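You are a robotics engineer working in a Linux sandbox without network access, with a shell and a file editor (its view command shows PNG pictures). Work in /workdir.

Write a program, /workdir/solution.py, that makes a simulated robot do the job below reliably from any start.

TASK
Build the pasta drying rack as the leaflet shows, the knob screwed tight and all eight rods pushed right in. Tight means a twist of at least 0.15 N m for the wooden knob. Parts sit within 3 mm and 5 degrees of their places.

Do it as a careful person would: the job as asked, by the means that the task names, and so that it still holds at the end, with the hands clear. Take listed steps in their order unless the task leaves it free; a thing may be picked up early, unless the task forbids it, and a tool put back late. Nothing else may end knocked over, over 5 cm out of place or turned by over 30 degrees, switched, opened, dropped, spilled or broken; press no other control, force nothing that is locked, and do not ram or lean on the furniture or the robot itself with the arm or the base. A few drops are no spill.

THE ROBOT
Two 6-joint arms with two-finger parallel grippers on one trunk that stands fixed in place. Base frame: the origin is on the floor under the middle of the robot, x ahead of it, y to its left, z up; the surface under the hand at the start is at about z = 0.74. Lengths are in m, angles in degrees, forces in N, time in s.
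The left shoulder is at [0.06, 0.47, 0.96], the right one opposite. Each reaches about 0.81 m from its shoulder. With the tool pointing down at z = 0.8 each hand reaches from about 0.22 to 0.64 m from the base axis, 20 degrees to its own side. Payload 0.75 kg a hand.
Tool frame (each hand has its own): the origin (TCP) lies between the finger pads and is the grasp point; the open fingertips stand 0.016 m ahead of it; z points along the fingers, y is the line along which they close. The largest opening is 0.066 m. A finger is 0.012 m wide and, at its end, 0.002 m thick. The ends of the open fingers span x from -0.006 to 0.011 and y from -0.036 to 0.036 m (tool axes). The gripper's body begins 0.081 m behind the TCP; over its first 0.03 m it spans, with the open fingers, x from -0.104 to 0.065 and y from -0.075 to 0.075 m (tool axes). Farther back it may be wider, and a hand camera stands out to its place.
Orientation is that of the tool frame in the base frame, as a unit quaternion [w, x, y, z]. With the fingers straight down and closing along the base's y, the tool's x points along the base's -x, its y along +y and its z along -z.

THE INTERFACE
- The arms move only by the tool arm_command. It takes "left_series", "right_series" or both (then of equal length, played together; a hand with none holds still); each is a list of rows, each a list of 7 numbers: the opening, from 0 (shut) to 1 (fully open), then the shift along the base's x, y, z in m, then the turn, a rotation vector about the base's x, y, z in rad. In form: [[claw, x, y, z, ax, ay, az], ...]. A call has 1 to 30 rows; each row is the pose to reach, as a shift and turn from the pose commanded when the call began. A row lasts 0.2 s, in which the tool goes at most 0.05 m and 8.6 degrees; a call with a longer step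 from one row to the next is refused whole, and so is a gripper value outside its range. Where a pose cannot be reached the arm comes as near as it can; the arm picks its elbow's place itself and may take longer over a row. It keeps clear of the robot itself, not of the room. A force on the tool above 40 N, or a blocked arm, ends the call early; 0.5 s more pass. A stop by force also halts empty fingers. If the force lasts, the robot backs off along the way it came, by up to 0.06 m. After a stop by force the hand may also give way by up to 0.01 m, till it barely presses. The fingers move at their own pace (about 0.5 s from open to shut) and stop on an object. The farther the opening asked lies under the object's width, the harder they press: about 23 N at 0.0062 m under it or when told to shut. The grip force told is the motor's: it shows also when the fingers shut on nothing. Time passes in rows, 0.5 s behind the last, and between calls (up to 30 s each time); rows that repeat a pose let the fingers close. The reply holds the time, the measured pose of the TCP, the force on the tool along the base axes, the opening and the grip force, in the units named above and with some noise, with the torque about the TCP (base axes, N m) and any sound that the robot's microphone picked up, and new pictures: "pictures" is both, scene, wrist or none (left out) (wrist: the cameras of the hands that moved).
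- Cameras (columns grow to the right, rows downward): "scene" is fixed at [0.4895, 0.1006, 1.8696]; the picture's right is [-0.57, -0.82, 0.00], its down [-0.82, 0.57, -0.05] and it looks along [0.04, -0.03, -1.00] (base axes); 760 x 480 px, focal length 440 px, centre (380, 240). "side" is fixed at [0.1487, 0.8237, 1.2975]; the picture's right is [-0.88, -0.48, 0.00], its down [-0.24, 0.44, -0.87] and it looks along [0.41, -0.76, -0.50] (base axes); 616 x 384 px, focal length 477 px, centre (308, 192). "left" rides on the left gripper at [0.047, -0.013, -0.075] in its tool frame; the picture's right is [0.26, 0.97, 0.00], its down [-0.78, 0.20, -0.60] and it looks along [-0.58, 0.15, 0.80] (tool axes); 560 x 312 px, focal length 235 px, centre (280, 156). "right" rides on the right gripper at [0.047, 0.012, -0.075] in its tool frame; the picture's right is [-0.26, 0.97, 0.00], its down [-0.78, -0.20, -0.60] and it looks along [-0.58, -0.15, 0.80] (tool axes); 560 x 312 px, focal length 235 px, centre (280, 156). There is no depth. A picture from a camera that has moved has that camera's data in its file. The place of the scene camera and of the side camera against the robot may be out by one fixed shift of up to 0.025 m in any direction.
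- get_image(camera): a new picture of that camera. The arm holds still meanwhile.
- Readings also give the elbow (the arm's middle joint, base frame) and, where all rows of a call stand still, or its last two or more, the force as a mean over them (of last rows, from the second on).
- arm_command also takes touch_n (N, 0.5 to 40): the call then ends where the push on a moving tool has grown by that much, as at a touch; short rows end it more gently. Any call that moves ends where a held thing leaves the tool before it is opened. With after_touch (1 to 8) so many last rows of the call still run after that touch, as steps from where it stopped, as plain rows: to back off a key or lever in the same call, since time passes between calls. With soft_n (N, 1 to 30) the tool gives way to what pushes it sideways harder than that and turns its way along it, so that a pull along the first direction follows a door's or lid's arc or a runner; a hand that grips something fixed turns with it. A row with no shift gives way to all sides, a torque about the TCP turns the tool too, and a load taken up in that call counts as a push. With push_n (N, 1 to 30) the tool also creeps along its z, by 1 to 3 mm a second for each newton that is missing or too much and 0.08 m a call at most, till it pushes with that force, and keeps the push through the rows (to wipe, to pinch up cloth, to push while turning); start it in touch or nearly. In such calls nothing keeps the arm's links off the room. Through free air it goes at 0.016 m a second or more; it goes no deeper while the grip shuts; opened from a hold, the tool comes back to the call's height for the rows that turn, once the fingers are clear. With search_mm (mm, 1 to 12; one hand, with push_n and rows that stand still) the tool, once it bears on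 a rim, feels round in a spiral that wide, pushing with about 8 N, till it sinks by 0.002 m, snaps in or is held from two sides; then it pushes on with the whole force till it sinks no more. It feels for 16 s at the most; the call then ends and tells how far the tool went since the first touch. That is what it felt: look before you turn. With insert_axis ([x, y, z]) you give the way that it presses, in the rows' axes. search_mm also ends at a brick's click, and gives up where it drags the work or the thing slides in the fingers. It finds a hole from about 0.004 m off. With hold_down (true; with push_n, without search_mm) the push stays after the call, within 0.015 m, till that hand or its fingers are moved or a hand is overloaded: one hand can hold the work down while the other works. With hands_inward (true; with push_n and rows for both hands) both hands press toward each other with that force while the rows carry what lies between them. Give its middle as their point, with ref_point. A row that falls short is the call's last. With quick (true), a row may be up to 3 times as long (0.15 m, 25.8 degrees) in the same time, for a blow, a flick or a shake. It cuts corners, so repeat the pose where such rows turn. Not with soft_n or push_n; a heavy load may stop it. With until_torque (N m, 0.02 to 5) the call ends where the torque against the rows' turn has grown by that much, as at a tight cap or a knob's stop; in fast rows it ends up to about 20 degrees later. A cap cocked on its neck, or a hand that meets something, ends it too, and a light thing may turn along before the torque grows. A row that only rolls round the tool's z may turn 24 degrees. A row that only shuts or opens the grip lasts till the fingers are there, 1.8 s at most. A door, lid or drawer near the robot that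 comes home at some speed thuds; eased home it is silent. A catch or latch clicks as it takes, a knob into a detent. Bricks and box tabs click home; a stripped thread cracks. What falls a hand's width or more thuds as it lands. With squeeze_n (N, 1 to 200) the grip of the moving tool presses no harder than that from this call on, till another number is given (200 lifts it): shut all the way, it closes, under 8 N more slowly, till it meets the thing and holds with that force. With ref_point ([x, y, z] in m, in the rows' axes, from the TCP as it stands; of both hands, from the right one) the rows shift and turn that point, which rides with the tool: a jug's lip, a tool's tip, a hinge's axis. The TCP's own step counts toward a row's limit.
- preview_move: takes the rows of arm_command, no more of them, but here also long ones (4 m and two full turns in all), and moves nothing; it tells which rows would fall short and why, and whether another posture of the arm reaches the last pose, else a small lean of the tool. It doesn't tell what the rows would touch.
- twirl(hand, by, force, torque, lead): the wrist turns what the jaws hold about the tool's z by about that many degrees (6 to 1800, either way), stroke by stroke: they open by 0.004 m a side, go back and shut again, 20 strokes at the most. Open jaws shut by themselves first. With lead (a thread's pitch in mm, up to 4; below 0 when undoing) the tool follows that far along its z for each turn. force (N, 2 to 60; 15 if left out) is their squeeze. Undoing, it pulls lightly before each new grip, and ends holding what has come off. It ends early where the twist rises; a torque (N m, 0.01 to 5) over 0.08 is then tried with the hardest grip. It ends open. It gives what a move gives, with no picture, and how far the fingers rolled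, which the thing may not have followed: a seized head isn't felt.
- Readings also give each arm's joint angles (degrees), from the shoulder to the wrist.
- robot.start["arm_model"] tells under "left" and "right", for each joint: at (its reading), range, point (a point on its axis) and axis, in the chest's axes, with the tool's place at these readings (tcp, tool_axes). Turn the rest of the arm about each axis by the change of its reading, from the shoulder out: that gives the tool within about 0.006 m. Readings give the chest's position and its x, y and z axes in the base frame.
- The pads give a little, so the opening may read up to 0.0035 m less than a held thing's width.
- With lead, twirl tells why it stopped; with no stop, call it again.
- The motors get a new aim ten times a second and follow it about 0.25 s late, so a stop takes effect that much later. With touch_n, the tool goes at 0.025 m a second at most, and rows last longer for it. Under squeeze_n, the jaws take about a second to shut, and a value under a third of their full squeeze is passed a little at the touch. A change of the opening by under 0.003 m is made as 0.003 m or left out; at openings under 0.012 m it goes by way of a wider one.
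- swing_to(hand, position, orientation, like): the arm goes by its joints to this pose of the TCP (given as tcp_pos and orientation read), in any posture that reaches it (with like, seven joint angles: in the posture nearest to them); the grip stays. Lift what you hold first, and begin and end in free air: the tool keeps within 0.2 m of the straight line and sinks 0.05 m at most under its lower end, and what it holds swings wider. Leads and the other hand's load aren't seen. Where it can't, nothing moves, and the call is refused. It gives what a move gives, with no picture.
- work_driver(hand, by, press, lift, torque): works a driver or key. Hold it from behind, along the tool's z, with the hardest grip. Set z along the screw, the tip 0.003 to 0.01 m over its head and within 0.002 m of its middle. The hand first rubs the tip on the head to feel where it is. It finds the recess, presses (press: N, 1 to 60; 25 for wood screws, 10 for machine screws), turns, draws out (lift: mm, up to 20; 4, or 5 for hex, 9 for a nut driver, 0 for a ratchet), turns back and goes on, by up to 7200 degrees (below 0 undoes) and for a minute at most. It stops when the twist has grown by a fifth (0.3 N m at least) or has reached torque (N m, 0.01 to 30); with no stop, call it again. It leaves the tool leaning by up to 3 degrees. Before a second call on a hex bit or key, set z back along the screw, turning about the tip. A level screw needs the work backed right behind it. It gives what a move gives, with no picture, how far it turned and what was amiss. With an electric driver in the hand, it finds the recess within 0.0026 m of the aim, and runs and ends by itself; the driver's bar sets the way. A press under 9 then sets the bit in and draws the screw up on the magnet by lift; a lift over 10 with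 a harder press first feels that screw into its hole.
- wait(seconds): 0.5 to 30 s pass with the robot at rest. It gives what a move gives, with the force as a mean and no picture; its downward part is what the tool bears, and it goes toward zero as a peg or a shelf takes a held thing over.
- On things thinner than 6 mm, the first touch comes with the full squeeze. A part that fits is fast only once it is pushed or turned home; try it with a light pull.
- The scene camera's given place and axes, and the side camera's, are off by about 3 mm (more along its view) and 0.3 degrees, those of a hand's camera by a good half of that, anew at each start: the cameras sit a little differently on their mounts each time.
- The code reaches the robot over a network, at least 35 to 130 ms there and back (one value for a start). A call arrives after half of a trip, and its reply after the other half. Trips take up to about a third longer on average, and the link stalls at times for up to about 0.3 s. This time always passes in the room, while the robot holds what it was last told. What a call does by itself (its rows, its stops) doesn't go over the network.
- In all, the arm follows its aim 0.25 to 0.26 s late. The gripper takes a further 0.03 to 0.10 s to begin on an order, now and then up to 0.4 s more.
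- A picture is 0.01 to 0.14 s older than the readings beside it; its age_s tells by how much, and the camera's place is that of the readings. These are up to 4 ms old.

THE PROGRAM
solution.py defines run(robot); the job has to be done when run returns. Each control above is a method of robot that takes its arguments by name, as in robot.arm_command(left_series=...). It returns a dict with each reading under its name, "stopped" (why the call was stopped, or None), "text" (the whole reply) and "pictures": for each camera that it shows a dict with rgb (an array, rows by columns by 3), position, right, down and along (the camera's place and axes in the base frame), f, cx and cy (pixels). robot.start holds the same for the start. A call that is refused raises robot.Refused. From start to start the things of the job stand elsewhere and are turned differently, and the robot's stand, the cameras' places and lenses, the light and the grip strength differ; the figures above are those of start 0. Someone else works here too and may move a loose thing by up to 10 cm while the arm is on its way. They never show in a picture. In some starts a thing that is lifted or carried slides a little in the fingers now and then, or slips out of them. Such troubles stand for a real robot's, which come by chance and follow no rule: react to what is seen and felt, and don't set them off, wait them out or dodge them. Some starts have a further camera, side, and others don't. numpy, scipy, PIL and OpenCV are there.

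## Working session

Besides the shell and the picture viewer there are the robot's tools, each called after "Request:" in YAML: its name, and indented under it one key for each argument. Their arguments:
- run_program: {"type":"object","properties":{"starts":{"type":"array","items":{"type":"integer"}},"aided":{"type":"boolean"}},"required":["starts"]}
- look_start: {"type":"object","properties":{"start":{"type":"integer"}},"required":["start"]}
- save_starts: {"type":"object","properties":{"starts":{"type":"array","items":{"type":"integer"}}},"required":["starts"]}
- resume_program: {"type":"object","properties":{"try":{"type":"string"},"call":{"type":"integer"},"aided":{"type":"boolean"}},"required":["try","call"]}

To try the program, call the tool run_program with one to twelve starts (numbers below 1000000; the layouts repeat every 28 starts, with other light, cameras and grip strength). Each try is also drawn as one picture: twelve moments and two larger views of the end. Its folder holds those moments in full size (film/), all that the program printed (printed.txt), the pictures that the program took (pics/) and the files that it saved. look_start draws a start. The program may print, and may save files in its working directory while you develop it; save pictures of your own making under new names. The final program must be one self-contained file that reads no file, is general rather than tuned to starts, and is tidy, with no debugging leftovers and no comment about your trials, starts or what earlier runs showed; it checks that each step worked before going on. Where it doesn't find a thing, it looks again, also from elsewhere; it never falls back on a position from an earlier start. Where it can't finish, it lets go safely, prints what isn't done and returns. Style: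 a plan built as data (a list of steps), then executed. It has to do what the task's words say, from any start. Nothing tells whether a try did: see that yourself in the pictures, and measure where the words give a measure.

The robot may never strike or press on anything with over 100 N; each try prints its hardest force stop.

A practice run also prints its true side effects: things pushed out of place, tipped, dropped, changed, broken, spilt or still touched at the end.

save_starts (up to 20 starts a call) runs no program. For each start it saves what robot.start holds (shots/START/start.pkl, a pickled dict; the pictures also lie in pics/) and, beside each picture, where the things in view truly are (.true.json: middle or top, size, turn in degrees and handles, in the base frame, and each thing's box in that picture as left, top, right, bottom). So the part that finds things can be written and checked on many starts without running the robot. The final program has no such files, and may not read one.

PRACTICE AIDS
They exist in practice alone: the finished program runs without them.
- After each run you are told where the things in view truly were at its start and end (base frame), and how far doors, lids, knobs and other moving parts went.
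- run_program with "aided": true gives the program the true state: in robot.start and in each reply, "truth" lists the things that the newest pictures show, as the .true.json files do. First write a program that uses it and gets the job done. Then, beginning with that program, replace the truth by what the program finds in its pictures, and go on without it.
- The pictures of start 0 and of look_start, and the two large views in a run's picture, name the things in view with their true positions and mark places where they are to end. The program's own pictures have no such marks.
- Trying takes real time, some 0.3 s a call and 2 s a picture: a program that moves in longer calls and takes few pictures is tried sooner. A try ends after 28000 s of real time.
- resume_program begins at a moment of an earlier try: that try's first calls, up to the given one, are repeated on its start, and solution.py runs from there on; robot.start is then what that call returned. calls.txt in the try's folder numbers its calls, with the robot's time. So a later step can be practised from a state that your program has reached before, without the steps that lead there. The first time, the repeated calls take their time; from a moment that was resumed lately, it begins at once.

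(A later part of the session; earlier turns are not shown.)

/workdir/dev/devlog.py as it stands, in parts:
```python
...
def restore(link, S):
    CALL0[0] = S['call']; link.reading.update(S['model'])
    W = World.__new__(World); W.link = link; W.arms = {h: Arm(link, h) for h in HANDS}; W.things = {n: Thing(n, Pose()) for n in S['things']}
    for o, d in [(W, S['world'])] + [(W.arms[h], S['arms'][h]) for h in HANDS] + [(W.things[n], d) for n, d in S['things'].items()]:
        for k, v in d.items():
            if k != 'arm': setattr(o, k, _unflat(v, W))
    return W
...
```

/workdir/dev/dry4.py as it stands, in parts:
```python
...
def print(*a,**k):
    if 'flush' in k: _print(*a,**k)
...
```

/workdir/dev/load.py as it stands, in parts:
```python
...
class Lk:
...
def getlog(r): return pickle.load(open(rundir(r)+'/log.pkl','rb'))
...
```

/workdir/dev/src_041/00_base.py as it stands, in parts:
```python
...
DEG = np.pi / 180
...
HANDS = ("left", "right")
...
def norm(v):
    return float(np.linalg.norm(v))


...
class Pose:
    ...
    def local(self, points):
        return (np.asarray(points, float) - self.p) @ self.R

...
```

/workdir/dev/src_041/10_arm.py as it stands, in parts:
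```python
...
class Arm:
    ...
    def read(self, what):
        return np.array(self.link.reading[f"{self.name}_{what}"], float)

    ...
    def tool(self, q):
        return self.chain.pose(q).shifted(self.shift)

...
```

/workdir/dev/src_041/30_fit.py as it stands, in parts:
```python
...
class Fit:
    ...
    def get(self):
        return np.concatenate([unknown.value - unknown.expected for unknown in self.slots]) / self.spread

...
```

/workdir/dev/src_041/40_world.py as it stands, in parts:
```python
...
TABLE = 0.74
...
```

```bash
cd /workdir; cat dev/notes.py; grep -n "DROPPED" runs/041_start299/notes.txt | cut -c1-200; awk '/DROPPED/{f=1} f' runs/041_start299/notes.txt | grep -v -E "settle|vantage|review" | cut -c1-210 | head -60
```

```text
# nt.py run a b [regex to drop]
import sys,re,glob
f=sorted(glob.glob(f'/workdir/runs/{sys.argv[1]}*'))[0]+'/notes.txt'; a,b=int(sys.argv[2]),int(sys.argv[3]); drop=sys.argv[4] if len(sys.argv)>4 else 'CHECKPOINT'
for l in open(f):
    m=re.match(r'\[(\d+)\]',l)
    if m and a<=int(m[1])<=b and not re.search(drop,l):
        l=re.sub(r'np\.(float64|str_)\(([^)]*)\)',r'\2',l.rstrip()); l=re.sub(r'(\d\.\d{3})\d+',r'\1',l); l=re.sub(r"[',]","",l); l=re.sub(r' +',' ',l); l=re.sub(r'(?<![\d.])(-?)0\.',r'\1.',l)
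        if 'locate' in l: l=re.sub(r'(?<=\)) (spacer|post|pale hub|dark hub|foot): \(([.\d]+) (\d+) \[[^\]]*\]\)',r' \1:\2',l)
        print(l[:200])
462:[658] DROPPED rod 3 [0.39 0.05 0.99] ([0.415, -0.048, 0.938], 101.0, 87)
[658] DROPPED rod 3 [0.39 0.05 0.99] ([0.415, -0.048, 0.938], 101.0, 87)
[658] TROUBLE dropped 
[669] search scene [('rod', np.float64(1.44), [0.561, -0.028, 0.746])]
[669] search scene [('rod', np.float64(0.89), [0.687, -0.509, 0.746])]
[669] search scene [('rod', np.float64(0.89), [0.54, -0.504, 0.746])]
[672] search right [('rod', np.float64(1.48), [0.562, -0.024, 0.746])]
[672] lasting {'rod 3': 4, 'rod 4': 4, 'rod 7': 4, 'rod 8': 4}
[672] fetch rod 3 7.4 right [-17.82   0.   -29.  ] 30
[675] locate ['right'] 1.5 {'rod 3': (0.61, 53, [-3.2, -4.1, -0.8, 0.4, -0.1, 0.5])}
[675] locate ['right'] 4 {'rod 3': (0.89, 87, [-4.9, -6.5, -10.9, 1.0, 0.1, 0.2])}
[675] ends rod 3 1 0.3 False
[675] TROUBLE the fingers have no room at the rod 3 
[682] fetch rod 3 4.1 right [-29.18   0.24 -28.56] 30
[686] locate ['right'] 1.5 {'rod 3': (0.9, 79, [0.3, 0.5, -1.4, -0.1, -0.2, -0.0])}
[686] ends rod 3 1 0.4 False
[688] locate ['right'] 1.5 {'rod 3': (0.86, 78, [-0.5, -0.8, 1.9, -1.3, 0.5, 0.2])}
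[688] ends rod 3 1 0.9 False
[690] locate ['right'] 0.7 {'rod 3': (0.75, 71, [-0.8, -0.7, 1.3, -0.7, 0.3, -0.0])}
[691] closed rod 3 0.0 26.7 [-1.88 -1.32  0.2 ] ([0.586, -0.041, 0.746], 158.0, 90)
[692] TROUBLE the fingers did not close on the rod 3 
[700] fetch rod 3 8.2 right [-26.26   0.12 -29.56] 30
[704] locate ['right'] 1.5 {'rod 3': (0.14, 12, [-0.6, 0.4, 0.0, 0.0, 0.0, 0.0])}
[704] locate ['right'] 4 {'rod 3': (0.17, 15, [-1.3, 5.6, -0.4, -0.0, -0.0, -0.4])}
[704] TROUBLE the rod 3 is not where it was 
[712] search scene [('rod', np.float64(1.54), [0.598, -0.044, 0.746])]
[712] search scene [('rod', np.float64(0.9), [0.689, -0.498, 0.746])]
[712] search scene [('rod', np.float64(0.92), [0.608, -0.589, 0.746])]
[715] search right [('rod', np.float64(1.43), [0.587, -0.068, 0.746])]
[715] lasting {'rod 3': 4, 'rod 4': 4, 'rod 7': 4, 'rod 8': 4}
[715] fetch rod 3 3.5 right [-18.35  -0.   -27.74] 20
[718] locate ['right'] 1.5 {'rod 3': (0.39, 33, [-1.5, 0.8, -0.5, 0.2, -0.1, 0.1])}
[718] locate ['right'] 4 {'rod 3': (0.93, 61, [6.3, 20.9, -10.4, 3.5, -2.2, -0.3])}
[718] ends rod 3 1 0.4 False
[718] TROUBLE the fingers have no room at the rod 3 
[725] lasting {'rod 3': 4, 'rod 4': 4, 'rod 7': 4, 'rod 8': 4}
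[725] fetch rod 3 2.9 right [-30.17  -0.36 -26.87] 30
[729] locate ['right'] 1.5 {'rod 3': (0.92, 83, [0.8, 0.7, -0.6, -0.6, 0.3, 0.1])}
[729] ends rod 3 1 0.1 False
[731] locate ['right'] 1.5 {'rod 3': (0.88, 79, [-1.1, -0.7, 1.5, -1.5, 0.6, 0.0])}
[731] ends rod 3 1 0.6 False
[733] locate ['right'] 0.7 {'rod 3': (0.81, 76, [-0.4, -1.2, 1.4, -0.9, 0.4, -0.0])}
[734] closed rod 3 0.0 25.5 [-0.2  -0.82 -1.73] ([0.618, -0.054, 0.746], 158.0, 90)
[735] TROUBLE the fingers did not close on the rod 3 
[743] fetch rod 3 4.5 right [-26.23  -0.3  -28.63] 30
[747] locate ['right'] 1.5 {'rod 3': (0.11, 10, [0.6, 0.0, -0.1, 0.0, -0.0, 0.0])}
[747] locate ['right'] 4 {'rod 3': (0.87, 34, [30.9, -12.7, -1.3, 0.7, -0.3, 0.7])}
[747] ends rod 3 0 0.0 False
[747] TROUBLE the fingers have no room at the rod 3 
[749] real 1836 cpu 187 sim 1441.5
```

```bash
cd /workdir; cat dev/fits.py dev/pics.py; cat dev/load.py | head -60; cat dev/src/45_search.py
```

```text
# fits.py run cols scale [tag | call numbers]
from load import *
F=pickle.load(open(rundir(sys.argv[1])+'/fits.pkl','rb')); sel=sys.argv[4:]; sc=float(sys.argv[3])
sheet([cv2.resize(cv2.imdecode(np.frombuffer(b,np.uint8),1),None,fx=sc,fy=sc,interpolation=cv2.INTER_AREA) for c,t,b in F if not sel or t in sel or str(c) in sel],int(sys.argv[2]))
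# pics.py run cols scale call[:camera][:x0,y0,x1,y1]...
from load import *
L=getlog(sys.argv[1]); sc=float(sys.argv[3]); ims=[]
for a in sys.argv[4:]:
    a=a.split(':'); P=L[int(a[0])][2]['pictures']
    for c,p in P.items():
        if len(a)>1 and a[1] and a[1]!=c: continue
        im=dec(p)['rgb'][...,::-1]
        if len(a)>2: x0,y0,x1,y1=map(int,a[2].split(',')); im=im[y0:y1,x0:x1]
        im=cv2.resize(im,None,fx=sc,fy=sc,interpolation=cv2.INTER_CUBIC if sc>1 else cv2.INTER_AREA); cv2.putText(im,f'{a[0]} {c}',(5,18),0,.6,(0,255,255),2); ims.append(im)
sheet(ims,int(sys.argv[2]))
import glob,sys
for _f in sorted(glob.glob('/workdir/dev/src/[0-8]*.py'))+['/workdir/dev/devlog.py']: exec(compile(open(_f).read(),_f,'exec'))
import json
def note(*a): print(*a)
def dec(p):
    if 'rgb' not in p: p['rgb']=cv2.imdecode(np.frombuffer(p['png'],np.uint8),1)
    return p
def sheet(ims,cols,out='/workdir/pics/m1.png'):
    h=max(i.shape[0] for i in ims);w=max(i.shape[1] for i in ims);S=np.zeros((h*((len(ims)+cols-1)//cols),w*cols,3),np.uint8)
    for k,i in enumerate(ims): S[k//cols*h:k//cols*h+i.shape[0],k%cols*w:k%cols*w+i.shape[1]]=i
    cv2.imwrite(out,S)
class Lk:
    def __init__(s,st): s.reading=dict(st)
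def rundir(r): return sorted(glob.glob(f'/workdir/runs/{r}*'))[0]
def getlog(r): return pickle.load(open(rundir(r)+'/log.pkl','rb'))
def world_at(r,c):
    S=pickle.load(open(rundir(r)+'/states.pkl','rb')); L=getlog(r); lk=Lk(L[0][2]); return restore(lk,{**S[c],'call':c}),L
def view_at(W,L,i,cam=None):
    for n,k,r in L[:i+1]: W.link.reading.update(r)
    cam=cam or L[i][1].get('camera') or list(L[i][2]['pictures'])[0]
    return W.view(Shot(W,cam,dec(L[i][2]['pictures'][cam])))
def true_world(k):
    st=pickle.load(open(f'/workdir/shots/{k}/start.pkl','rb')); W=World(Lk(st)); TT={}
    for f in glob.glob(f'/workdir/shots/{k}/pics/*.true.json'):
        for t in json.load(open(f))['things']: TT[t['name'],tuple(t['centre'])]=t
    T=truth_things([t for t in TT.values() if t['name']!='leaflet'])
    W.things={n:Thing(n,P) for n,P in T.items() if n in SHAPES or n[:3] in('rod','res')}
    return W


# ---------------------------------------------------------------- searching the table

WORK_AREA = np.array([(0.22, -0.72), (0.95, 0.72)])
ANY = 9.0


def tint(brightness, redness, yellowness):
    """Ranges of a colour's brightness, red over green and green over blue, as logarithms against the table's."""
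    return np.array([brightness, redness, yellowness]).T


PALE = tint((0.2, ANY), (-0.17, -0.03), (-0.2, 0.03))
REDDISH = tint((-1.0, 0.0), (0.17, 0.45), (-0.2, 0.25))
BORE = tint((-ANY, -0.8), (-ANY, ANY), (-ANY, ANY)), Shape().box(0.003, 0.003, HUB_HEIGHT - 0.004, HUB_HEIGHT - 0.003)
COLOURS = {
    "leaflet": [(tint((-0.2, ANY), (-0.27, -0.13), (-0.4, -0.2)), None)],
    "foot": [(tint((0.2, ANY), (-0.3, -0.2), (-0.45, -0.3)), None)],
    "spacer": [(tint((-0.8, 0.5), (-0.9, -0.36), (-0.45, -0.15)), None)],
    "pale hub": [(PALE, None), BORE], "dark hub": [(REDDISH, None), BORE],
    "knob": [(tint((-1.4, 0.45), (0.28, 0.6), (-0.2, 0.55)), None)],
    "rods on rest": [(PALE, None)], "rod": [(PALE, None)], "post": [(PALE, None)],
    "post in holder": [
        (tint((-0.45, -0.15), (0.035, 0.11), (-0.07, 0.08)), Shape().box(HOLDER_HALF, HOLDER_HALF, 0.029, 0.03)),
        (tint((-0.3, ANY), (-0.2, -0.02), (-0.2, 0.15)), Shape().box(0.008, 0.008, 0.06, 0.25)),
        (tint((-1.0, ANY), (-0.35, -0.13), (-0.5, -0.24)), Shape().box(0.001, 0.001, 0.273, 0.279))],
}


def tints(view):
    tint = np.log(view.image + 4) @ TINTING
    points = np.array([(x, y, TABLE) for x in np.arange(0.28, 0.75, 0.01) for y in np.arange(-0.5, 0.5, 0.01)])
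    pixels = view.project(points)
    x, y = pixels[view.shows(pixels) & ~hidden(view.camera.p, points, view.solids)].round().astype(int).T
    return tint - np.median(tint[y, x], 0) if len(x) > 50 else np.zeros_like(tint)


def uncovered(view):
    """Where nothing that is known is in the way."""
    clear = view.clear.copy()
    for at, half in view.solids:
        corners = at(half * list(itertools.product((1, -1), repeat=3)))
        if view.camera.local(corners)[:, 2].min() > 0.02:
            cv2.fillConvexPoly(clear, cv2.convexHull(view.project(corners).round().astype(np.int32)), 0)
    return clear > 0


class Search:
    """Looks all over the table in one view for a kind of thing in one way of lying, by its colours and its edges."""

    def __init__(self, view, kind, resting=Pose()):
        self.view, self.kind, self.resting = view, kind, resting
        self.random = random = np.random.default_rng(0)
        self.clear, seen = uncovered(view), tints(view)
        shape = Shape().add(SHAPES[kind], resting)
        self.size = max(half.max() for _, half in shape.bulk)
        self.patches = []
        for (low, high), part in COLOURS[kind][:None if resting.lean < 0.3 else 1]:
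            apart = (seen - np.clip(seen, low, high)) / (0.1, 0.025, 0.04)
            likeness = np.where(self.clear, np.exp(-0.5 * (apart ** 2).sum(2)), 0.25)
            self.patches.append((cv2.dilate(likeness, None) if self.patches else likeness, self.within(part or shape)))
        points = self.patches[0][1]
        around = points + unit(random.normal(size=points.shape) * (1, 1, 0)) * 0.018
        self.around = around[np.linalg.norm(around[:, None, :2] - points[:, :2], axis=2).min(1) > 0.009][:70]
        lengths = np.linalg.norm(shape.edges[:, 1] - shape.edges[:, 0], axis=1)
        chosen = random.choice(len(lengths), 200 if shape.sharp.mean() > 0.6 else 600, p=lengths / lengths.sum())
        a, b, *self.faces = shape.edges[chosen].transpose(1, 0, 2)
        self.points, self.ways, self.sharp = a + (b - a) * random.random((len(a), 1)), unit(b - a), shape.sharp[chosen]

    def within(self, shape):
        areas = np.array([np.sort(half)[1:].prod() for _, half in shape.solids])
        boxes = [shape.solids[i] for i in self.random.choice(len(areas), 1500, p=areas / areas.sum())]
        return np.array([at(half * self.random.uniform(-1, 1, 3)) for at, half in boxes])

    def pixels(self, points, places):
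        """Where the points show when the thing is at each of the places (x, y, z, yaw)."""
        cos, sin, (x, y, z) = np.cos(places[:, 3:]), np.sin(places[:, 3:]), points.T
        return self.view.project(places[:, None, :3] + np.stack([cos * x - sin * y, sin * x + cos * y, z + 0 * cos], 2))

    def cells(self, pixels):
        columns, rows = np.clip(pixels + 0.5, 0, np.array(self.clear.shape[::-1]) - 1).astype(int).transpose(2, 0, 1)
        return rows, columns

    def shown(self, point):
        """The share of the thing that nothing hides when it is at the point."""
        return self.clear[self.cells(self.pixels(self.patches[0][1], np.r_[point, 0][None]))].mean()

    def contrast(self, places):
        """How much better the colours suit in the thing than round it."""
        shares = [likeness[self.cells(self.pixels(points[:20 if i else 80], places))].mean(1)
                  for i, (likeness, points) in enumerate(self.patches)]
        shares[0] -= self.patches[0][0][self.cells(self.pixels(self.around, places))].mean(1) / len(shares)
        return np.prod(np.maximum(shares, 0) + 0.05, 0) ** (1 / len(shares))

    def edginess(self, places, reach):
        """The share of the thing's edges that have an edge of the picture near them."""
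        (x, y, z), cos, sin = (self.view.camera.p - places[:, :3]).T, np.cos(places[:, 3]), np.sin(places[:, 3])
        eyes = np.c_[cos * x + sin * y, cos * y - sin * x, z]
        one, other = (eyes @ face.T - (self.points * face).sum(1) for face in self.faces)
        shown = np.where(self.sharp, np.maximum(one, other) > 0, one * other < 0)
        pixels = self.pixels(self.points, places)
        along, cells = self.pixels(self.points + 0.001 * self.ways, places) - pixels, self.cells(pixels)
        layers = np.round(np.arctan2(-along[..., 0], along[..., 1]) / (np.pi / 8)).astype(int) % 8
        nearness = np.where(self.clear[cells], self.view.edge_map(reach)[(layers, *cells)], 0.3)
        return (nearness * shown).sum(1) / (shown.sum(1) + 1)

    def best(self, area=WORK_AREA, heights=lambda places: TABLE):
        """How well the likeliest pose suits the view, from 0 to 2, and that pose; by a narrowing random search."""
        yaw = 50 * DEG if self.kind == "leaflet" else np.pi
        count = int(np.clip(60000 * np.prod(area[1] - area[0]), 3000, 60000))
        places = self.random.uniform((*area[0], 0, -yaw), (*area[1], 0, yaw), (count, 4))
        places[:, 2] = heights(places[:, :2])
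        scores = np.concatenate([self.contrast(part) for part in np.array_split(places, 20)])
        places = places[np.argsort(-scores)[:count // 30]]
        for reach, step in ((4, 0.01), (4, 0.006), (2, 0.004), (2, 0.002), (1, 0.001), (1, 0)):
            places[:, :2] = np.clip(places[:, :2], *area)
            places[:, 2] = heights(places[:, :2])
            scores = self.contrast(places) + self.edginess(places, reach)
            order, best = np.argsort(-scores), []
            while len(order) and len(best) < 12:
                best.append(order[0])
                order = order[np.linalg.norm(places[order, :2] - places[order[0], :2], axis=1) > 0.012]
            leaders = places[best]
            jitter = self.random.normal(size=(120, len(best), 4)) * np.geomspace(0.05, 5, 120)[:, None, None]
            places = (leaders + jitter * step * np.array([1, 1, 0, 0.7 / self.size])).reshape(-1, 4)
        if self.sharp.mean() < 0.6 or self.kind == "leaflet":
            return scores.max(), Pose(leaders[0, :3], rz(leaders[0, 3])) @ self.resting
        leaders = leaders[scores[best] > 0.7 * scores.max()][:5]
        return max((self.polished(place + (0, 0, 0, spin * DEG)) for place in leaders for spin in (0, 30, -30)),
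                   key=lambda found: found[0])

    def polished(self, place):
        start = Pose(place[:3], rz(place[3])) @ self.resting
        guess = Guess(start, terms=[(Unknown(spread(3, 0.1, 0.1, min(10, 0.6 / self.size))), carried(Pose(R=start.R)))])
        match = Fit([(self.view, Guess(self.view.camera), [(self.kind, SHAPES[self.kind], guess)])]).search(2).match
        pose = guess.pose() @ self.resting.inv()
        return self.contrast(np.r_[pose.p, pose.yaw][None])[0] + match.get(self.kind, 0), guess.pose()
```

```bash
cd /workdir; cat dev/armerr.py | head -30; cat > /tmp/a.py <<'E'
exec(open('/workdir/dev/load.py').read())
L=getlog('041_start299')
for i in range(658,748):
    n,k,r=L[i]
    t=[x for x in r.get('truth') or [] if x['name']=='rod' and x['centre'][2]<.755]
    if n=='get_image' and t: print(i,round(r['time_s']),k['camera'],t[0]['centre'],r['right_tcp_pos'],round(r['right_opening']*1e3))
E
python3 /tmp/a.py | cut -c1-120; cd dev; python3 fits.py 041_start299 3 0.8 675 686 688 690
```

```text
# armerr.py run... : error of the held rod (as placed at the pick) and of the hub at the first watch
exec(open('/workdir/dev/load.py').read())
def note(*a): pass
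for r in sorted(glob.glob(f'/workdir/runs/{sys.argv[1]}*')):
    S=pickle.load(open(r+'/states.pkl','rb')); L=pickle.load(open(r+'/log.pkl','rb')); out=[]
    for c,s in S.items():
        if not (s['tag'].startswith('rod') and s['tag'].endswith('picked')): continue
        W=restore(Lk(L[0][2]),{**s,'call':c}); rod=W.things[s['tag'][:-7]]
        for n,k,x in L[:c+1]: W.link.reading.update(x)
        e0=truth_of(W,rod.name); e0=(rod.pose.p-e0[0])*1e3 if e0 else np.full(3,np.nan)
        i=next(i for i in range(c+1,len(L)-1) if L[i][0]=='get_image' and L[i+1][0]=='get_image')
        for n,k,x in L[c:i+1]: W.link.reading.update(x)
        t=truth_of(W,rod.name); h=truth_of(W,'dark hub')
        if not t or not h: continue
        e=(rod.pose.p-t[0])*1e3; eh=(W.things['dark hub'].pose((0,0,.013))-h[0])*1e3
        f=lambda v:','.join(f'{a:.0f}' for a in v)
        out.append(f"{rod.arm.name[0]}({f(e-eh)}|{e0[2]:.0f},{e[2]:.0f},{eh[2]:.0f})")
    print(r[-3:],' '.join(out),flush=True)Traceback (most recent call last):
  File "/tmp/a.py", line 6, in <module>
    if n=='get_image' and t: print(i,round(r['time_s']),k['camera'],t[0]['centre'],r['right_tcp_pos'],round(r['right_opening']*1e3))
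                                           ~^^^^^^^^^^
KeyError: 'time_s'
```

View /workdir/pics/m1.png

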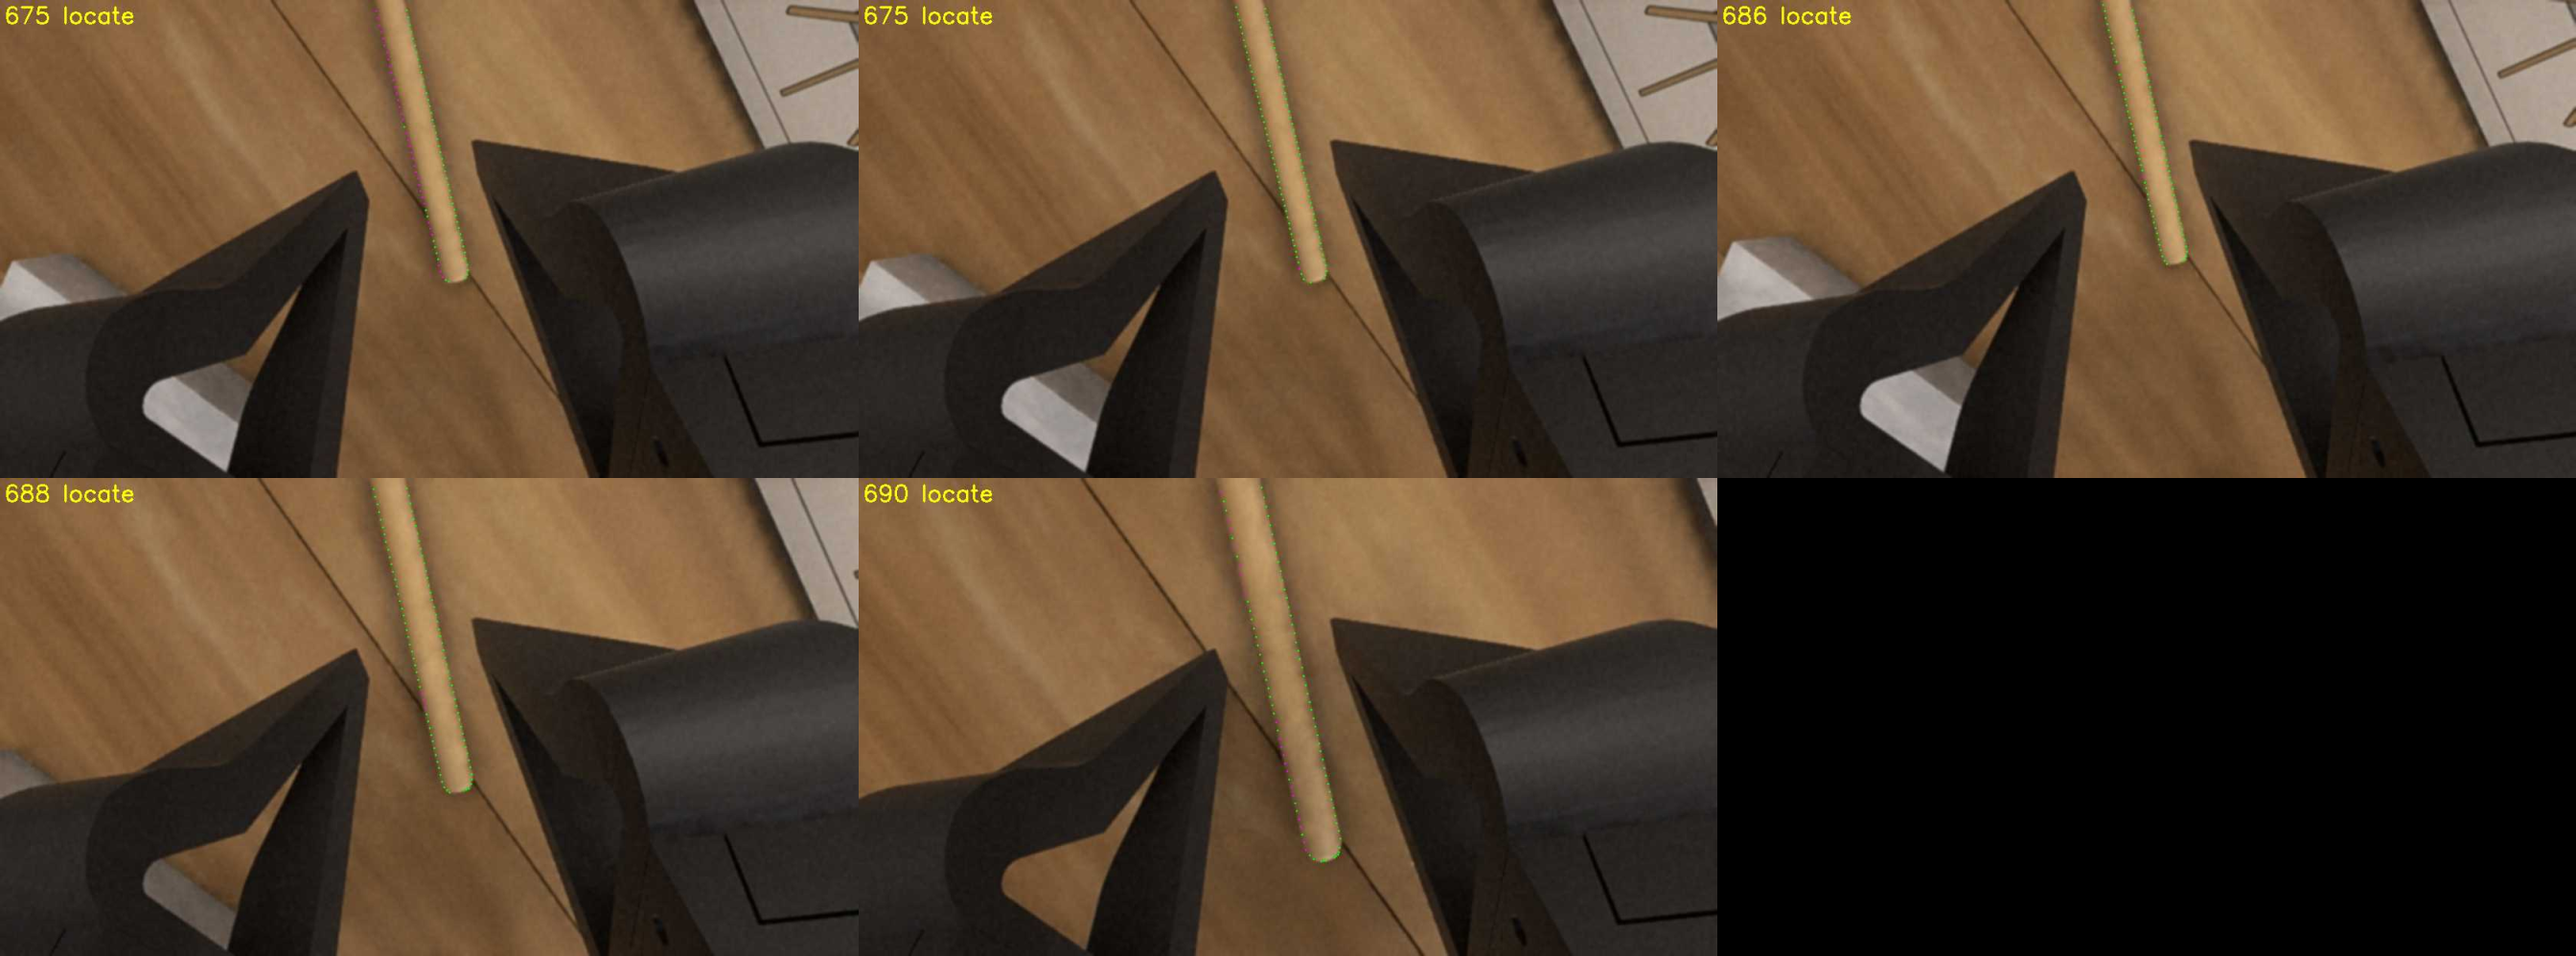

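```bash
cd /workdir; cat > /tmp/a.py <<'E'
exec(open('/workdir/dev/load.py').read())
L=getlog(sys.argv[1]); R={}
for i,(n,k,r) in enumerate(L[:int(sys.argv[3])]):
    R.update(r)
    t=[x for x in r.get('truth') or [] if x['name']=='rod' and abs(x['centre'][2]-.76)>.002 and x['centre'][2]<.9]
    if i>=int(sys.argv[2]) and n=='get_image' and t: print(i,round(R['time_s']),k['camera'],[x['centre'] for x in t],R[k['camera']+'_tcp_pos'] if k['camera'] in HANDS else '')
E
python3 /tmp/a.py 041_start299 658 748 | cut -c1-120; grep -n "def truth_of" -A14 dev/devlog.py; cat dev/src/30_fit.py | sed -n 95,267p
```

```text
658 1228 scene [[0.547, -0.025, 0.746]] 
668 1253 scene [[0.557, -0.029, 0.746]] 
669 1253 scene [[0.557, -0.029, 0.746]] 
672 1267 right [[0.557, -0.029, 0.746]] [0.4723, -0.1107, 1.0268]
675 1278 right [[0.557, -0.029, 0.746]] [0.5414, -0.0807, 0.8131]
682 1291 scene [[0.557, -0.029, 0.746]] 
686 1302 right [[0.557, -0.029, 0.746]] [0.5365, -0.0861, 0.8155]
688 1304 right [[0.557, -0.029, 0.746]] [0.5425, -0.0744, 0.7891]
690 1307 right [[0.557, -0.029, 0.746]] [0.5477, -0.061, 0.7657]
700 1325 scene [[0.594, -0.044, 0.746]] 
704 1336 right [[0.594, -0.044, 0.746]] [0.536, -0.087, 0.8117]
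711 1348 scene [[0.594, -0.044, 0.746]] 
712 1348 scene [[0.594, -0.044, 0.746]] 
715 1362 right [[0.594, -0.044, 0.746]] [0.5139, -0.1134, 0.9872]
718 1370 right [[0.594, -0.044, 0.746]] [0.5676, -0.1121, 0.8163]
725 1383 scene [[0.594, -0.044, 0.746]] 
729 1396 right [[0.594, -0.044, 0.746]] [0.5726, -0.101, 0.8148]
731 1399 right [[0.594, -0.044, 0.746]] [0.5797, -0.0892, 0.7896]
733 1402 right [[0.594, -0.044, 0.746]] [0.584, -0.0758, 0.7673]
743 1421 scene [[0.623, -0.056, 0.746]] 
747 1432 right [[0.623, -0.056, 0.746]] [0.5714, -0.1039, 0.8124]
82:def truth_of(W, name):
83-    n = {'foot': 'marble foot', 'post': 'square post', 'spacer': 'green spacer', 'knob': 'wooden knob'}.get(name, name.rstrip('0123456789 '))
84-    c = [t for t in W.link.reading.get('truth', []) if t['name'] == n]
85-    t = min(c, key=lambda t: norm(t['centre'] - W.things[name].pose.p)) if c else None
86-    return t and (t['centre'], t['yaw'], t['tilt'])
87-SERVO = []
88-def servo_log(arm, path, way, turned, free):
89-    SERVO.append((len(LOG) - 1, arm.name, free, np.array(path[-3:]), len(path), way, turned, arm.q, arm.force.copy(), arm.trim[1].copy(), arm.trim[-1].copy(), arm.zero.copy()))
90-def save_log():
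91-    pickle.dump(SERVO, open('servo.pkl', 'wb'))
92-    pickle.dump(LOG, open('log.pkl', 'wb')); open('notes.txt', 'w').write("\n".join(_TXT) + "\n")
93-    pickle.dump(STATES, open('states.pkl', 'wb')); pickle.dump(_FITS, open('fits.pkl', 'wb'))
94-def run(robot):
95-    t0 = time.time(); link = Link(Recorder(robot))
96-    try:
            layers = []
            for angle in np.arange(8) * np.pi / 8:
                lead = np.maximum(np.cos(2 * angle) * (xx - yy) + np.sin(2 * angle) * 2 * xy - 0.6 * (xx + yy), 0) * 2.5
                layer = (lead / (lead + (2 * self.grain) ** 2) * self.clear).astype(np.float32)
                if reach > 1:
                    layer = cv2.dilate(cv2.blur(layer, (3, 3)), np.ones((reach | 1, reach | 1), np.uint8))
                    layer = cv2.GaussianBlur(layer, (0, 0), reach / 2.5)
                layer = np.where(self.clear > 0, layer, 0.6 * layer + 0.15)
                layers.append(layer.astype(np.float16))
            self.maps[reach] = np.array(layers)
        return self.maps[reach]

    def find_edges(self, pixels, normals, reach):
        """How far along each normal the likeliest edge lies, and how clear it is."""
        steps = np.arange(-reach - 1, reach + 1.01, 0.5)
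        along = normals[:, ::-1] * (1, -1)
        profile = 0
        for offset in (-1.5, 0, 1.5):
            grid = ((pixels + offset * along)[:, None] + normals[:, None] * steps[:, None]).astype(np.float32)
            profile = profile + cv2.remap(self.image, grid[..., 0], grid[..., 1], cv2.INTER_LINEAR,
                                          borderMode=cv2.BORDER_REPLICATE) / 3
        slope = np.linalg.norm(profile[:, 2:] - profile[:, :-2], axis=2)
        before, here, after = slope[:, :-2], slope[:, 1:-1], slope[:, 2:]
        clarity = here ** 2 / (here ** 2 + (1.5 * self.grain) ** 2) * ((here >= before) & (here > after))
        k = (clarity * here ** 0.25 * np.exp(-0.5 * (steps[2:-2] / (0.6 * reach)) ** 2)).argmax(1)
        pick = np.arange(len(k)), k
        bend = np.minimum(before[pick] - 2 * here[pick] + after[pick], -1e-6)
        distance = steps[2:-2][k] + np.clip(0.25 * (before[pick] - after[pick]) / bend, -0.5, 0.5)
        return distance, clarity[pick] * self.shows(pixels + normals * distance[:, None])


def rod_evidence(view, pose, steps):
    """For each of the steps along a rod's axis, how much the view's edges and colours speak for the rod."""
    axis = pose(np.outer(steps, UP))
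    side = unit(np.cross(pose.R[:, 2], view.camera.p - axis))[:, None]
    angles = np.array([-90, 90, -40, -20, 0, 20, 40])[:, None] * DEG
    points = axis[:, None] + ROD_RADIUS * (np.cos(angles) * np.cross(side, pose.R[:, 2]) + np.sin(angles) * side)
    pixels = view.project(points).astype(np.float32)
    shown = view.shows(pixels) & (view.camera.local(points)[..., 2] > 0.015)
    shown &= ~hidden(view.camera.p, points.reshape(-1, 3), view.solids).reshape(shown.shape)
    along = np.gradient(pixels[:, 4], axis=0)
    normals = np.repeat(unit(along)[:, ::-1] * (1, -1), 2, 0)
    distance, clarity = view.find_edges(pixels[:, :2].reshape(-1, 2), normals, 2)
    support = np.full(shown.shape, 0.4)
    support[:, :2] = (clarity * np.exp(-0.5 * distance ** 2)).reshape(-1, 2)
    colours = np.log(cv2.remap(view.image, pixels[..., 0], pixels[..., 1], cv2.INTER_LINEAR) + 8) @ TINTING
    for end, line in itertools.product((1, -1), range(2, 7)):
        sure, half = np.nonzero(shown[:, line] & (np.abs(steps) < 0.06))[0][::end][-20:], steps * end >= 0
        if len(sure) > 5:
            apart = (colours[half, line] - np.median(colours[sure, line], 0)) / (0.25, 0.05, 0.06)
            support[half, line] = np.exp(-0.5 * (apart ** 2).sum(1))
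    lengths = np.minimum(np.linalg.norm(along, axis=1), 1.5)
    return ((support - 0.4) * shown) @ np.repeat([1 / 2, 1 / 5], (2, 5)) * lengths


class Fit:
    """Finds the unknowns for which the shapes' edges lie on the pictures' edges.

    Each sighting is (view, guess of its camera, [(name, shape, guess of its pose), ...]).
    """

    def __init__(self, sightings):
        self.sightings = sightings
        self.slots, size = {}, 0
        for _, camera, bodies in sightings:
            for guess in [camera] + [body[2] for body in bodies]:
                for unknown, _ in guess.dependence():
                    if unknown not in self.slots:
                        self.slots[unknown] = slice(size, size + len(unknown.spread))
                        size += len(unknown.spread)
        self.spread = np.concatenate([unknown.spread for unknown in self.slots])
        self.random = np.random.default_rng(0)
        self.match, self.seen, self.score = {}, {}, 0.0

    def get(self):
        return np.concatenate([unknown.value - unknown.expected for unknown in self.slots]) / self.spread

    def put(self, x):
        for unknown, slot in self.slots.items():
            unknown.value = unknown.expected + x[slot] * unknown.spread

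    def samples(self, view, camera, bodies, gap):
        """Visible edge points: pixels, normals, their change with the unknowns, body names, points per edge."""
        eye = camera.pose()
        poses = [guess.pose() for _, _, guess in bodies]
        solids = view.solids + [(pose @ at, half) for pose, body in zip(poses, bodies) for at, half in body[1].solids]
        found = []
        for (name, shape, guess), pose in zip(bodies, poses):
            local, ways, counts = shape.outline(pose.local(eye.p), gap / view.f)
            points = pose(local)
            keep = (eye.local(points)[:, 2] > 0.015) & view.shows(view.project(points, eye))
            keep[keep] = ~hidden(eye.p, points[keep], solids)
            local, ways, counts, seen = local[keep], ways[keep], counts[keep], eye.local(points[keep])
            lens = np.zeros((len(seen), 2, 3))
            lens[:, 0, 0] = lens[:, 1, 1] = 1
            lens[:, :, 2] = -seen[:, :2] / seen[:, 2:]
            lens *= view.f / seen[:, 2, None, None]
            moved = lens @ (eye.R.T @ pose.R)
            by_body = np.concatenate([moved, np.cross(local[:, None], moved)], 2)
            by_camera = -np.concatenate([lens, np.cross(seen[:, None], lens)], 2)
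            J = np.zeros((len(seen), 2, len(self.spread)))
            for change, source in ((by_body, guess), (by_camera, camera)):
                for unknown, M in source.dependence():
                    J[..., self.slots[unknown]] += change @ (M * unknown.spread)
            normals = unit(np.einsum("nij,nj->ni", moved, ways))[:, ::-1] * (1, -1)
            found.append((view.project(points[keep], eye), normals, J, np.full(len(seen), name), counts))
        return [np.concatenate(column) for column in zip(*found)]

    def refine(self, reaches=(4, 3, 2, 2)):
        x = self.get()
        for reach in reaches:
            rows = []
            for view, camera, bodies in self.sightings:
                pixels, normals, J, names, counts = self.samples(view, camera, bodies, 3)
                if len(pixels):
                    slopes = np.einsum("ni,nij->nj", normals, J)
                    rows.append((*view.find_edges(pixels, normals, reach), slopes, names, counts))
            if not rows:
                self.match, self.seen, self.score = {}, {}, -np.inf
                return self
            distance, clarity, J, names, counts = (np.concatenate(column) for column in zip(*rows))
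            step, width = np.zeros(len(x)), reach / 3.5
            for _ in range(6):
                trust = (clarity / (1 + ((distance - J @ step) / width) ** 2)) ** 2
                weight = trust / (0.4 * width ** 2 + 0.02 * counts)
                H = J.T @ (J * weight[:, None]) + np.eye(len(x))
                step = np.linalg.solve(H, J.T @ (weight * distance) - x)
            x = x + step
            self.put(x)
        agree = clarity * np.exp(-0.5 * ((distance - J @ step) / 0.7) ** 2)
        self.match = {name: float(agree[names == name].mean()) for name in set(names)}
        self.seen = {name: float(agree[names == name].sum()) for name in set(names)}
        self.score = float((agree - 0.25).sum() - x @ x / 2)
        doubt = np.linalg.inv(H) * np.outer(self.spread, self.spread)
        for unknown, slot in self.slots.items():
            unknown.doubt = doubt[slot, slot]
        return self

    def candidates(self, count):
        """A few different values of the unknowns that suit the pictures, by a narrowing random search."""
        x0 = self.get()
        parts = [(view, *self.samples(view, camera, bodies, 5)[:3]) for view, camera, bodies in self.sightings]
        parts = [part for part in parts if len(part[1])]
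        if not parts:
            return []
        J = np.concatenate([np.einsum("ni,nij->nj", part[2], part[3]) for part in parts])
        gains, axes = np.linalg.eigh(J.T @ J / len(J))
        gains = np.sqrt(np.maximum(gains, 1e-9))
        swarm = self.random.normal(size=(2500, len(x0))) * self.random.uniform(0.3, 1.3, (2500, 1))
        for reach in [r for r in (16, 8, 4) if r < gains[-1]] + [4, 2, 2, 1]:
            score = -(swarm ** 2).sum(1) / 2
            for view, pixels, normals, slope in parts:
                layers = view.edge_map(reach)
                moved = pixels + 0.5 + ((swarm - x0) @ slope.reshape(-1, len(x0)).T).reshape(len(swarm), -1, 2)
                layer = np.round(np.arctan2(normals[:, 1], normals[:, 0]) / (np.pi / 8)).astype(int) % 8
                score += layers[layer, np.clip(moved[..., 1], 0, layers.shape[1] - 1).astype(int),
                                np.clip(moved[..., 0], 0, layers.shape[2] - 1).astype(int)].sum(1, dtype=np.float32)
            swarm, best = swarm[np.argsort(-score)[:400]], []
            while len(swarm) and len(best) < 24:
                best.append(swarm[0])
                swarm = swarm[np.linalg.norm((swarm - swarm[0]) @ axes * gains, axis=1) > 0.6 * reach + 0.6]
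            best = np.array(best)
            jitter = self.random.normal(size=(1200, len(x0))) * np.minimum(0.5, 0.4 * reach / gains) @ axes.T
            swarm = np.vstack([best, best[(len(best) * self.random.random(1200) ** 2).astype(int)] + jitter])
        return list(best[:count])

    def search(self, count=4):
        results = []
        for x in [self.get()] + self.candidates(count):
            self.put(x)
            results.append((self.refine((4, 2.5, 2)).score, self.get()))
        self.put(max(results, key=lambda result: result[0])[1])
        return self.refine((2, 2))
```

```bash
cd /workdir; cat > dev/tumb.py <<'E'
# tumb.py runs : every closing on a fallen rod, with the fingertips' place against the true rod
exec(open('/workdir/dev/load.py').read())
import re
def note(*a): pass
for pat in sys.argv[1:]:
  for r in sorted(glob.glob(f'/workdir/runs/{pat}*')):
    if not os.path.exists(r+'/log.pkl'): continue
    T=open(r+'/notes.txt').read(); ev=[(int(m[1]),m[2],float(m[3])) for m in re.finditer(r'\[(\d+)\] closed (rod \d) ([\d.-]+)',T)]
    if not ev: continue
    S=pickle.load(open(r+'/states.pkl','rb')); L=pickle.load(open(r+'/log.pkl','rb')); c=max(S); W=restore(Lk(L[0][2]),{**S[c],'call':c}); R={}; k0=0
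    first={tuple(t['centre']) for t in L[0][2]['truth'] if t['name']=='rod'}
    for i,name,op in ev:
        j=max(j for j in range(i) if L[j][0]=='get_image'); h=L[j][1]['camera']
        for n,k,x in L[k0:i]: W.link.reading.update(x)
        k0=i; tool=W.arms[h].pose; rods=[t for t in L[j][2]['truth'] if t['name']=='rod']
        if not rods: continue
        t=min(rods,key=lambda t:norm(np.cross(tool((0,0,.01))-t['centre'],tool.R[:,1]))*.2+abs(tool.local(t['centre'])[1]))
        if abs(t['centre'][2]-.76)<.0015 and op>8 or t['centre'][2]>.9 and op>8: continue
        low=tool([(x,0,.02) for x in(-.006,.006)]); loc=tool.local(t['centre'])
        print(r[-12:],i,h[0],'open',op,'tip',round((low[:,2].min()-TABLE)*1e3,1),'rod z',round((t['centre'][2]-TABLE)*1e3),'rodtilt',t['tilt'],'tilt',round(np.arccos(-tool.R[2,2])/DEG),'local',(loc*1e3).round().tolist(),flush=True)
E
(python3 dev/tumb.py 041 > /tmp/t1.txt 2>&1 &); python3 dev/tumb.py 036 037 039 040 > /tmp/t2.txt 2>&1; sleep 5; cat /tmp/t1.txt /tmp/t2.txt | cut -c1-130
```

```text
041_start296 626 l open 0.0 tip 1.9 rod z 6 rodtilt 90 tilt 35 local [24.0, 23.0, 37.0]
041_start296 648 l open 0.0 tip 1.6 rod z 6 rodtilt 90 tilt 35 local [24.0, 22.0, 36.0]
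041_start296 848 l open 0.0 tip 7.7 rod z 6 rodtilt 90 tilt 10 local [35.0, 3.0, 17.0]
041_start296 866 l open 0.0 tip 4.0 rod z 6 rodtilt 90 tilt 0 local [-16.0, 2.0, 18.0]
041_start296 901 r open 0.0 tip 0.0 rod z 6 rodtilt 90 tilt 35 local [22.0, 18.0, 33.0]
041_start296 923 l open 0.0 tip 5.7 rod z 6 rodtilt 90 tilt 21 local [43.0, -21.0, 6.0]
041_start296 1033 r open 0.0 tip 1.5 rod z 6 rodtilt 90 tilt 30 local [-5.0, -2.0, 15.0]
041_start296 1309 r open 10.6 tip 0.8 rod z 6 rodtilt 90 tilt 40 local [23.0, -2.0, 37.0]
041_start297 680 l open 10.4 tip 9.5 rod z 25 rodtilt 90 tilt 17 local [15.0, -4.0, 1.0]
041_start297 1157 l open 0.0 tip -2.3 rod z 6 rodtilt 90 tilt 34 local [-2.0, -5.0, 13.0]
041_start298 886 r open 10.2 tip 3.5 rod z 6 rodtilt 90 tilt 45 local [24.0, -0.0, -1.0]
041_start299 595 r open 10.4 tip 3.5 rod z 6 rodtilt 90 tilt 30 local [-14.0, 0.0, 29.0]
041_start299 691 r open 0.0 tip 3.8 rod z 6 rodtilt 90 tilt 29 local [18.0, -2.0, 31.0]
041_start299 734 r open 0.0 tip 5.1 rod z 6 rodtilt 90 tilt 28 local [18.0, -1.0, 32.0]
041_start301 704 l open 0.0 tip 5.5 rod z 6 rodtilt 90 tilt 1 local [32.0, 21.0, 19.0]
041_start301 765 l open 10.8 tip 2.0 rod z 6 rodtilt 90 tilt 0 local [32.0, 21.0, 16.0]
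041_start301 807 l open 10.8 tip 11.8 rod z 25 rodtilt 90 tilt 1 local [4.0, -3.0, 7.0]
041_start301 824 l open 10.8 tip 10.5 rod z 25 rodtilt 90 tilt 2 local [2.0, -2.0, 6.0]
041_start301 844 l open 10.6 tip 9.5 rod z 25 rodtilt 90 tilt 10 local [-4.0, -1.0, 6.0]
041_start302 755 r open 0.0 tip 28.8 rod z 21 rodtilt 96 tilt 46 local [31.0, 7.0, 5.0]
041_start303 740 l open 0.0 tip 3.7 rod z 6 rodtilt 90 tilt 39 local [-6.0, 3.0, 17.0]
041_start303 868 l open 0.0 tip 2.2 rod z 6 rodtilt 90 tilt 40 local [-6.0, 5.0, 15.0]
041_start303 887 l open 10.8 tip 7.4 rod z 6 rodtilt 90 tilt 41 local [-12.0, 7.0, 16.0]
041_start303 915 l open 0.0 tip 4.2 rod z 6 rodtilt 90 tilt 40 local [-11.0, 6.0, 14.0]
041_start303 931 l open 0.0 tip 1.8 rod z 6 rodtilt 90 tilt 39 local [-9.0, 5.0, 12.0]
041_start303 949 l open 0.0 tip 2.8 rod z 6 rodtilt 90 tilt 40 local [-6.0, 4.0, 16.0]
041_start303 998 l open 10.3 tip 3.6 rod z 6 rodtilt 90 tilt 1 local [-26.0, 2.0, 17.0]
041_start304 826 r open 0.0 tip 5.4 rod z 6 rodtilt 90 tilt 0 local [-38.0, 20.0, 19.0]
041_start304 985 r open 0.0 tip 5.2 rod z 6 rodtilt 90 tilt 10 local [-3.0, 1.0, 21.0]
041_start304 1003 r open 9.9 tip 1.9 rod z 6 rodtilt 90 tilt 10 local [-4.0, 1.0, 18.0]
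041_start316 653 r open 10.6 tip 7.9 rod z 10 rodtilt 87 tilt 32 local [3.0, -1.0, 20.0]
036_start245 708 r open 10.6 tip 11.2 rod z 23 rodtilt 90 tilt 18 local [-9.0, 3.0, 13.0]
```

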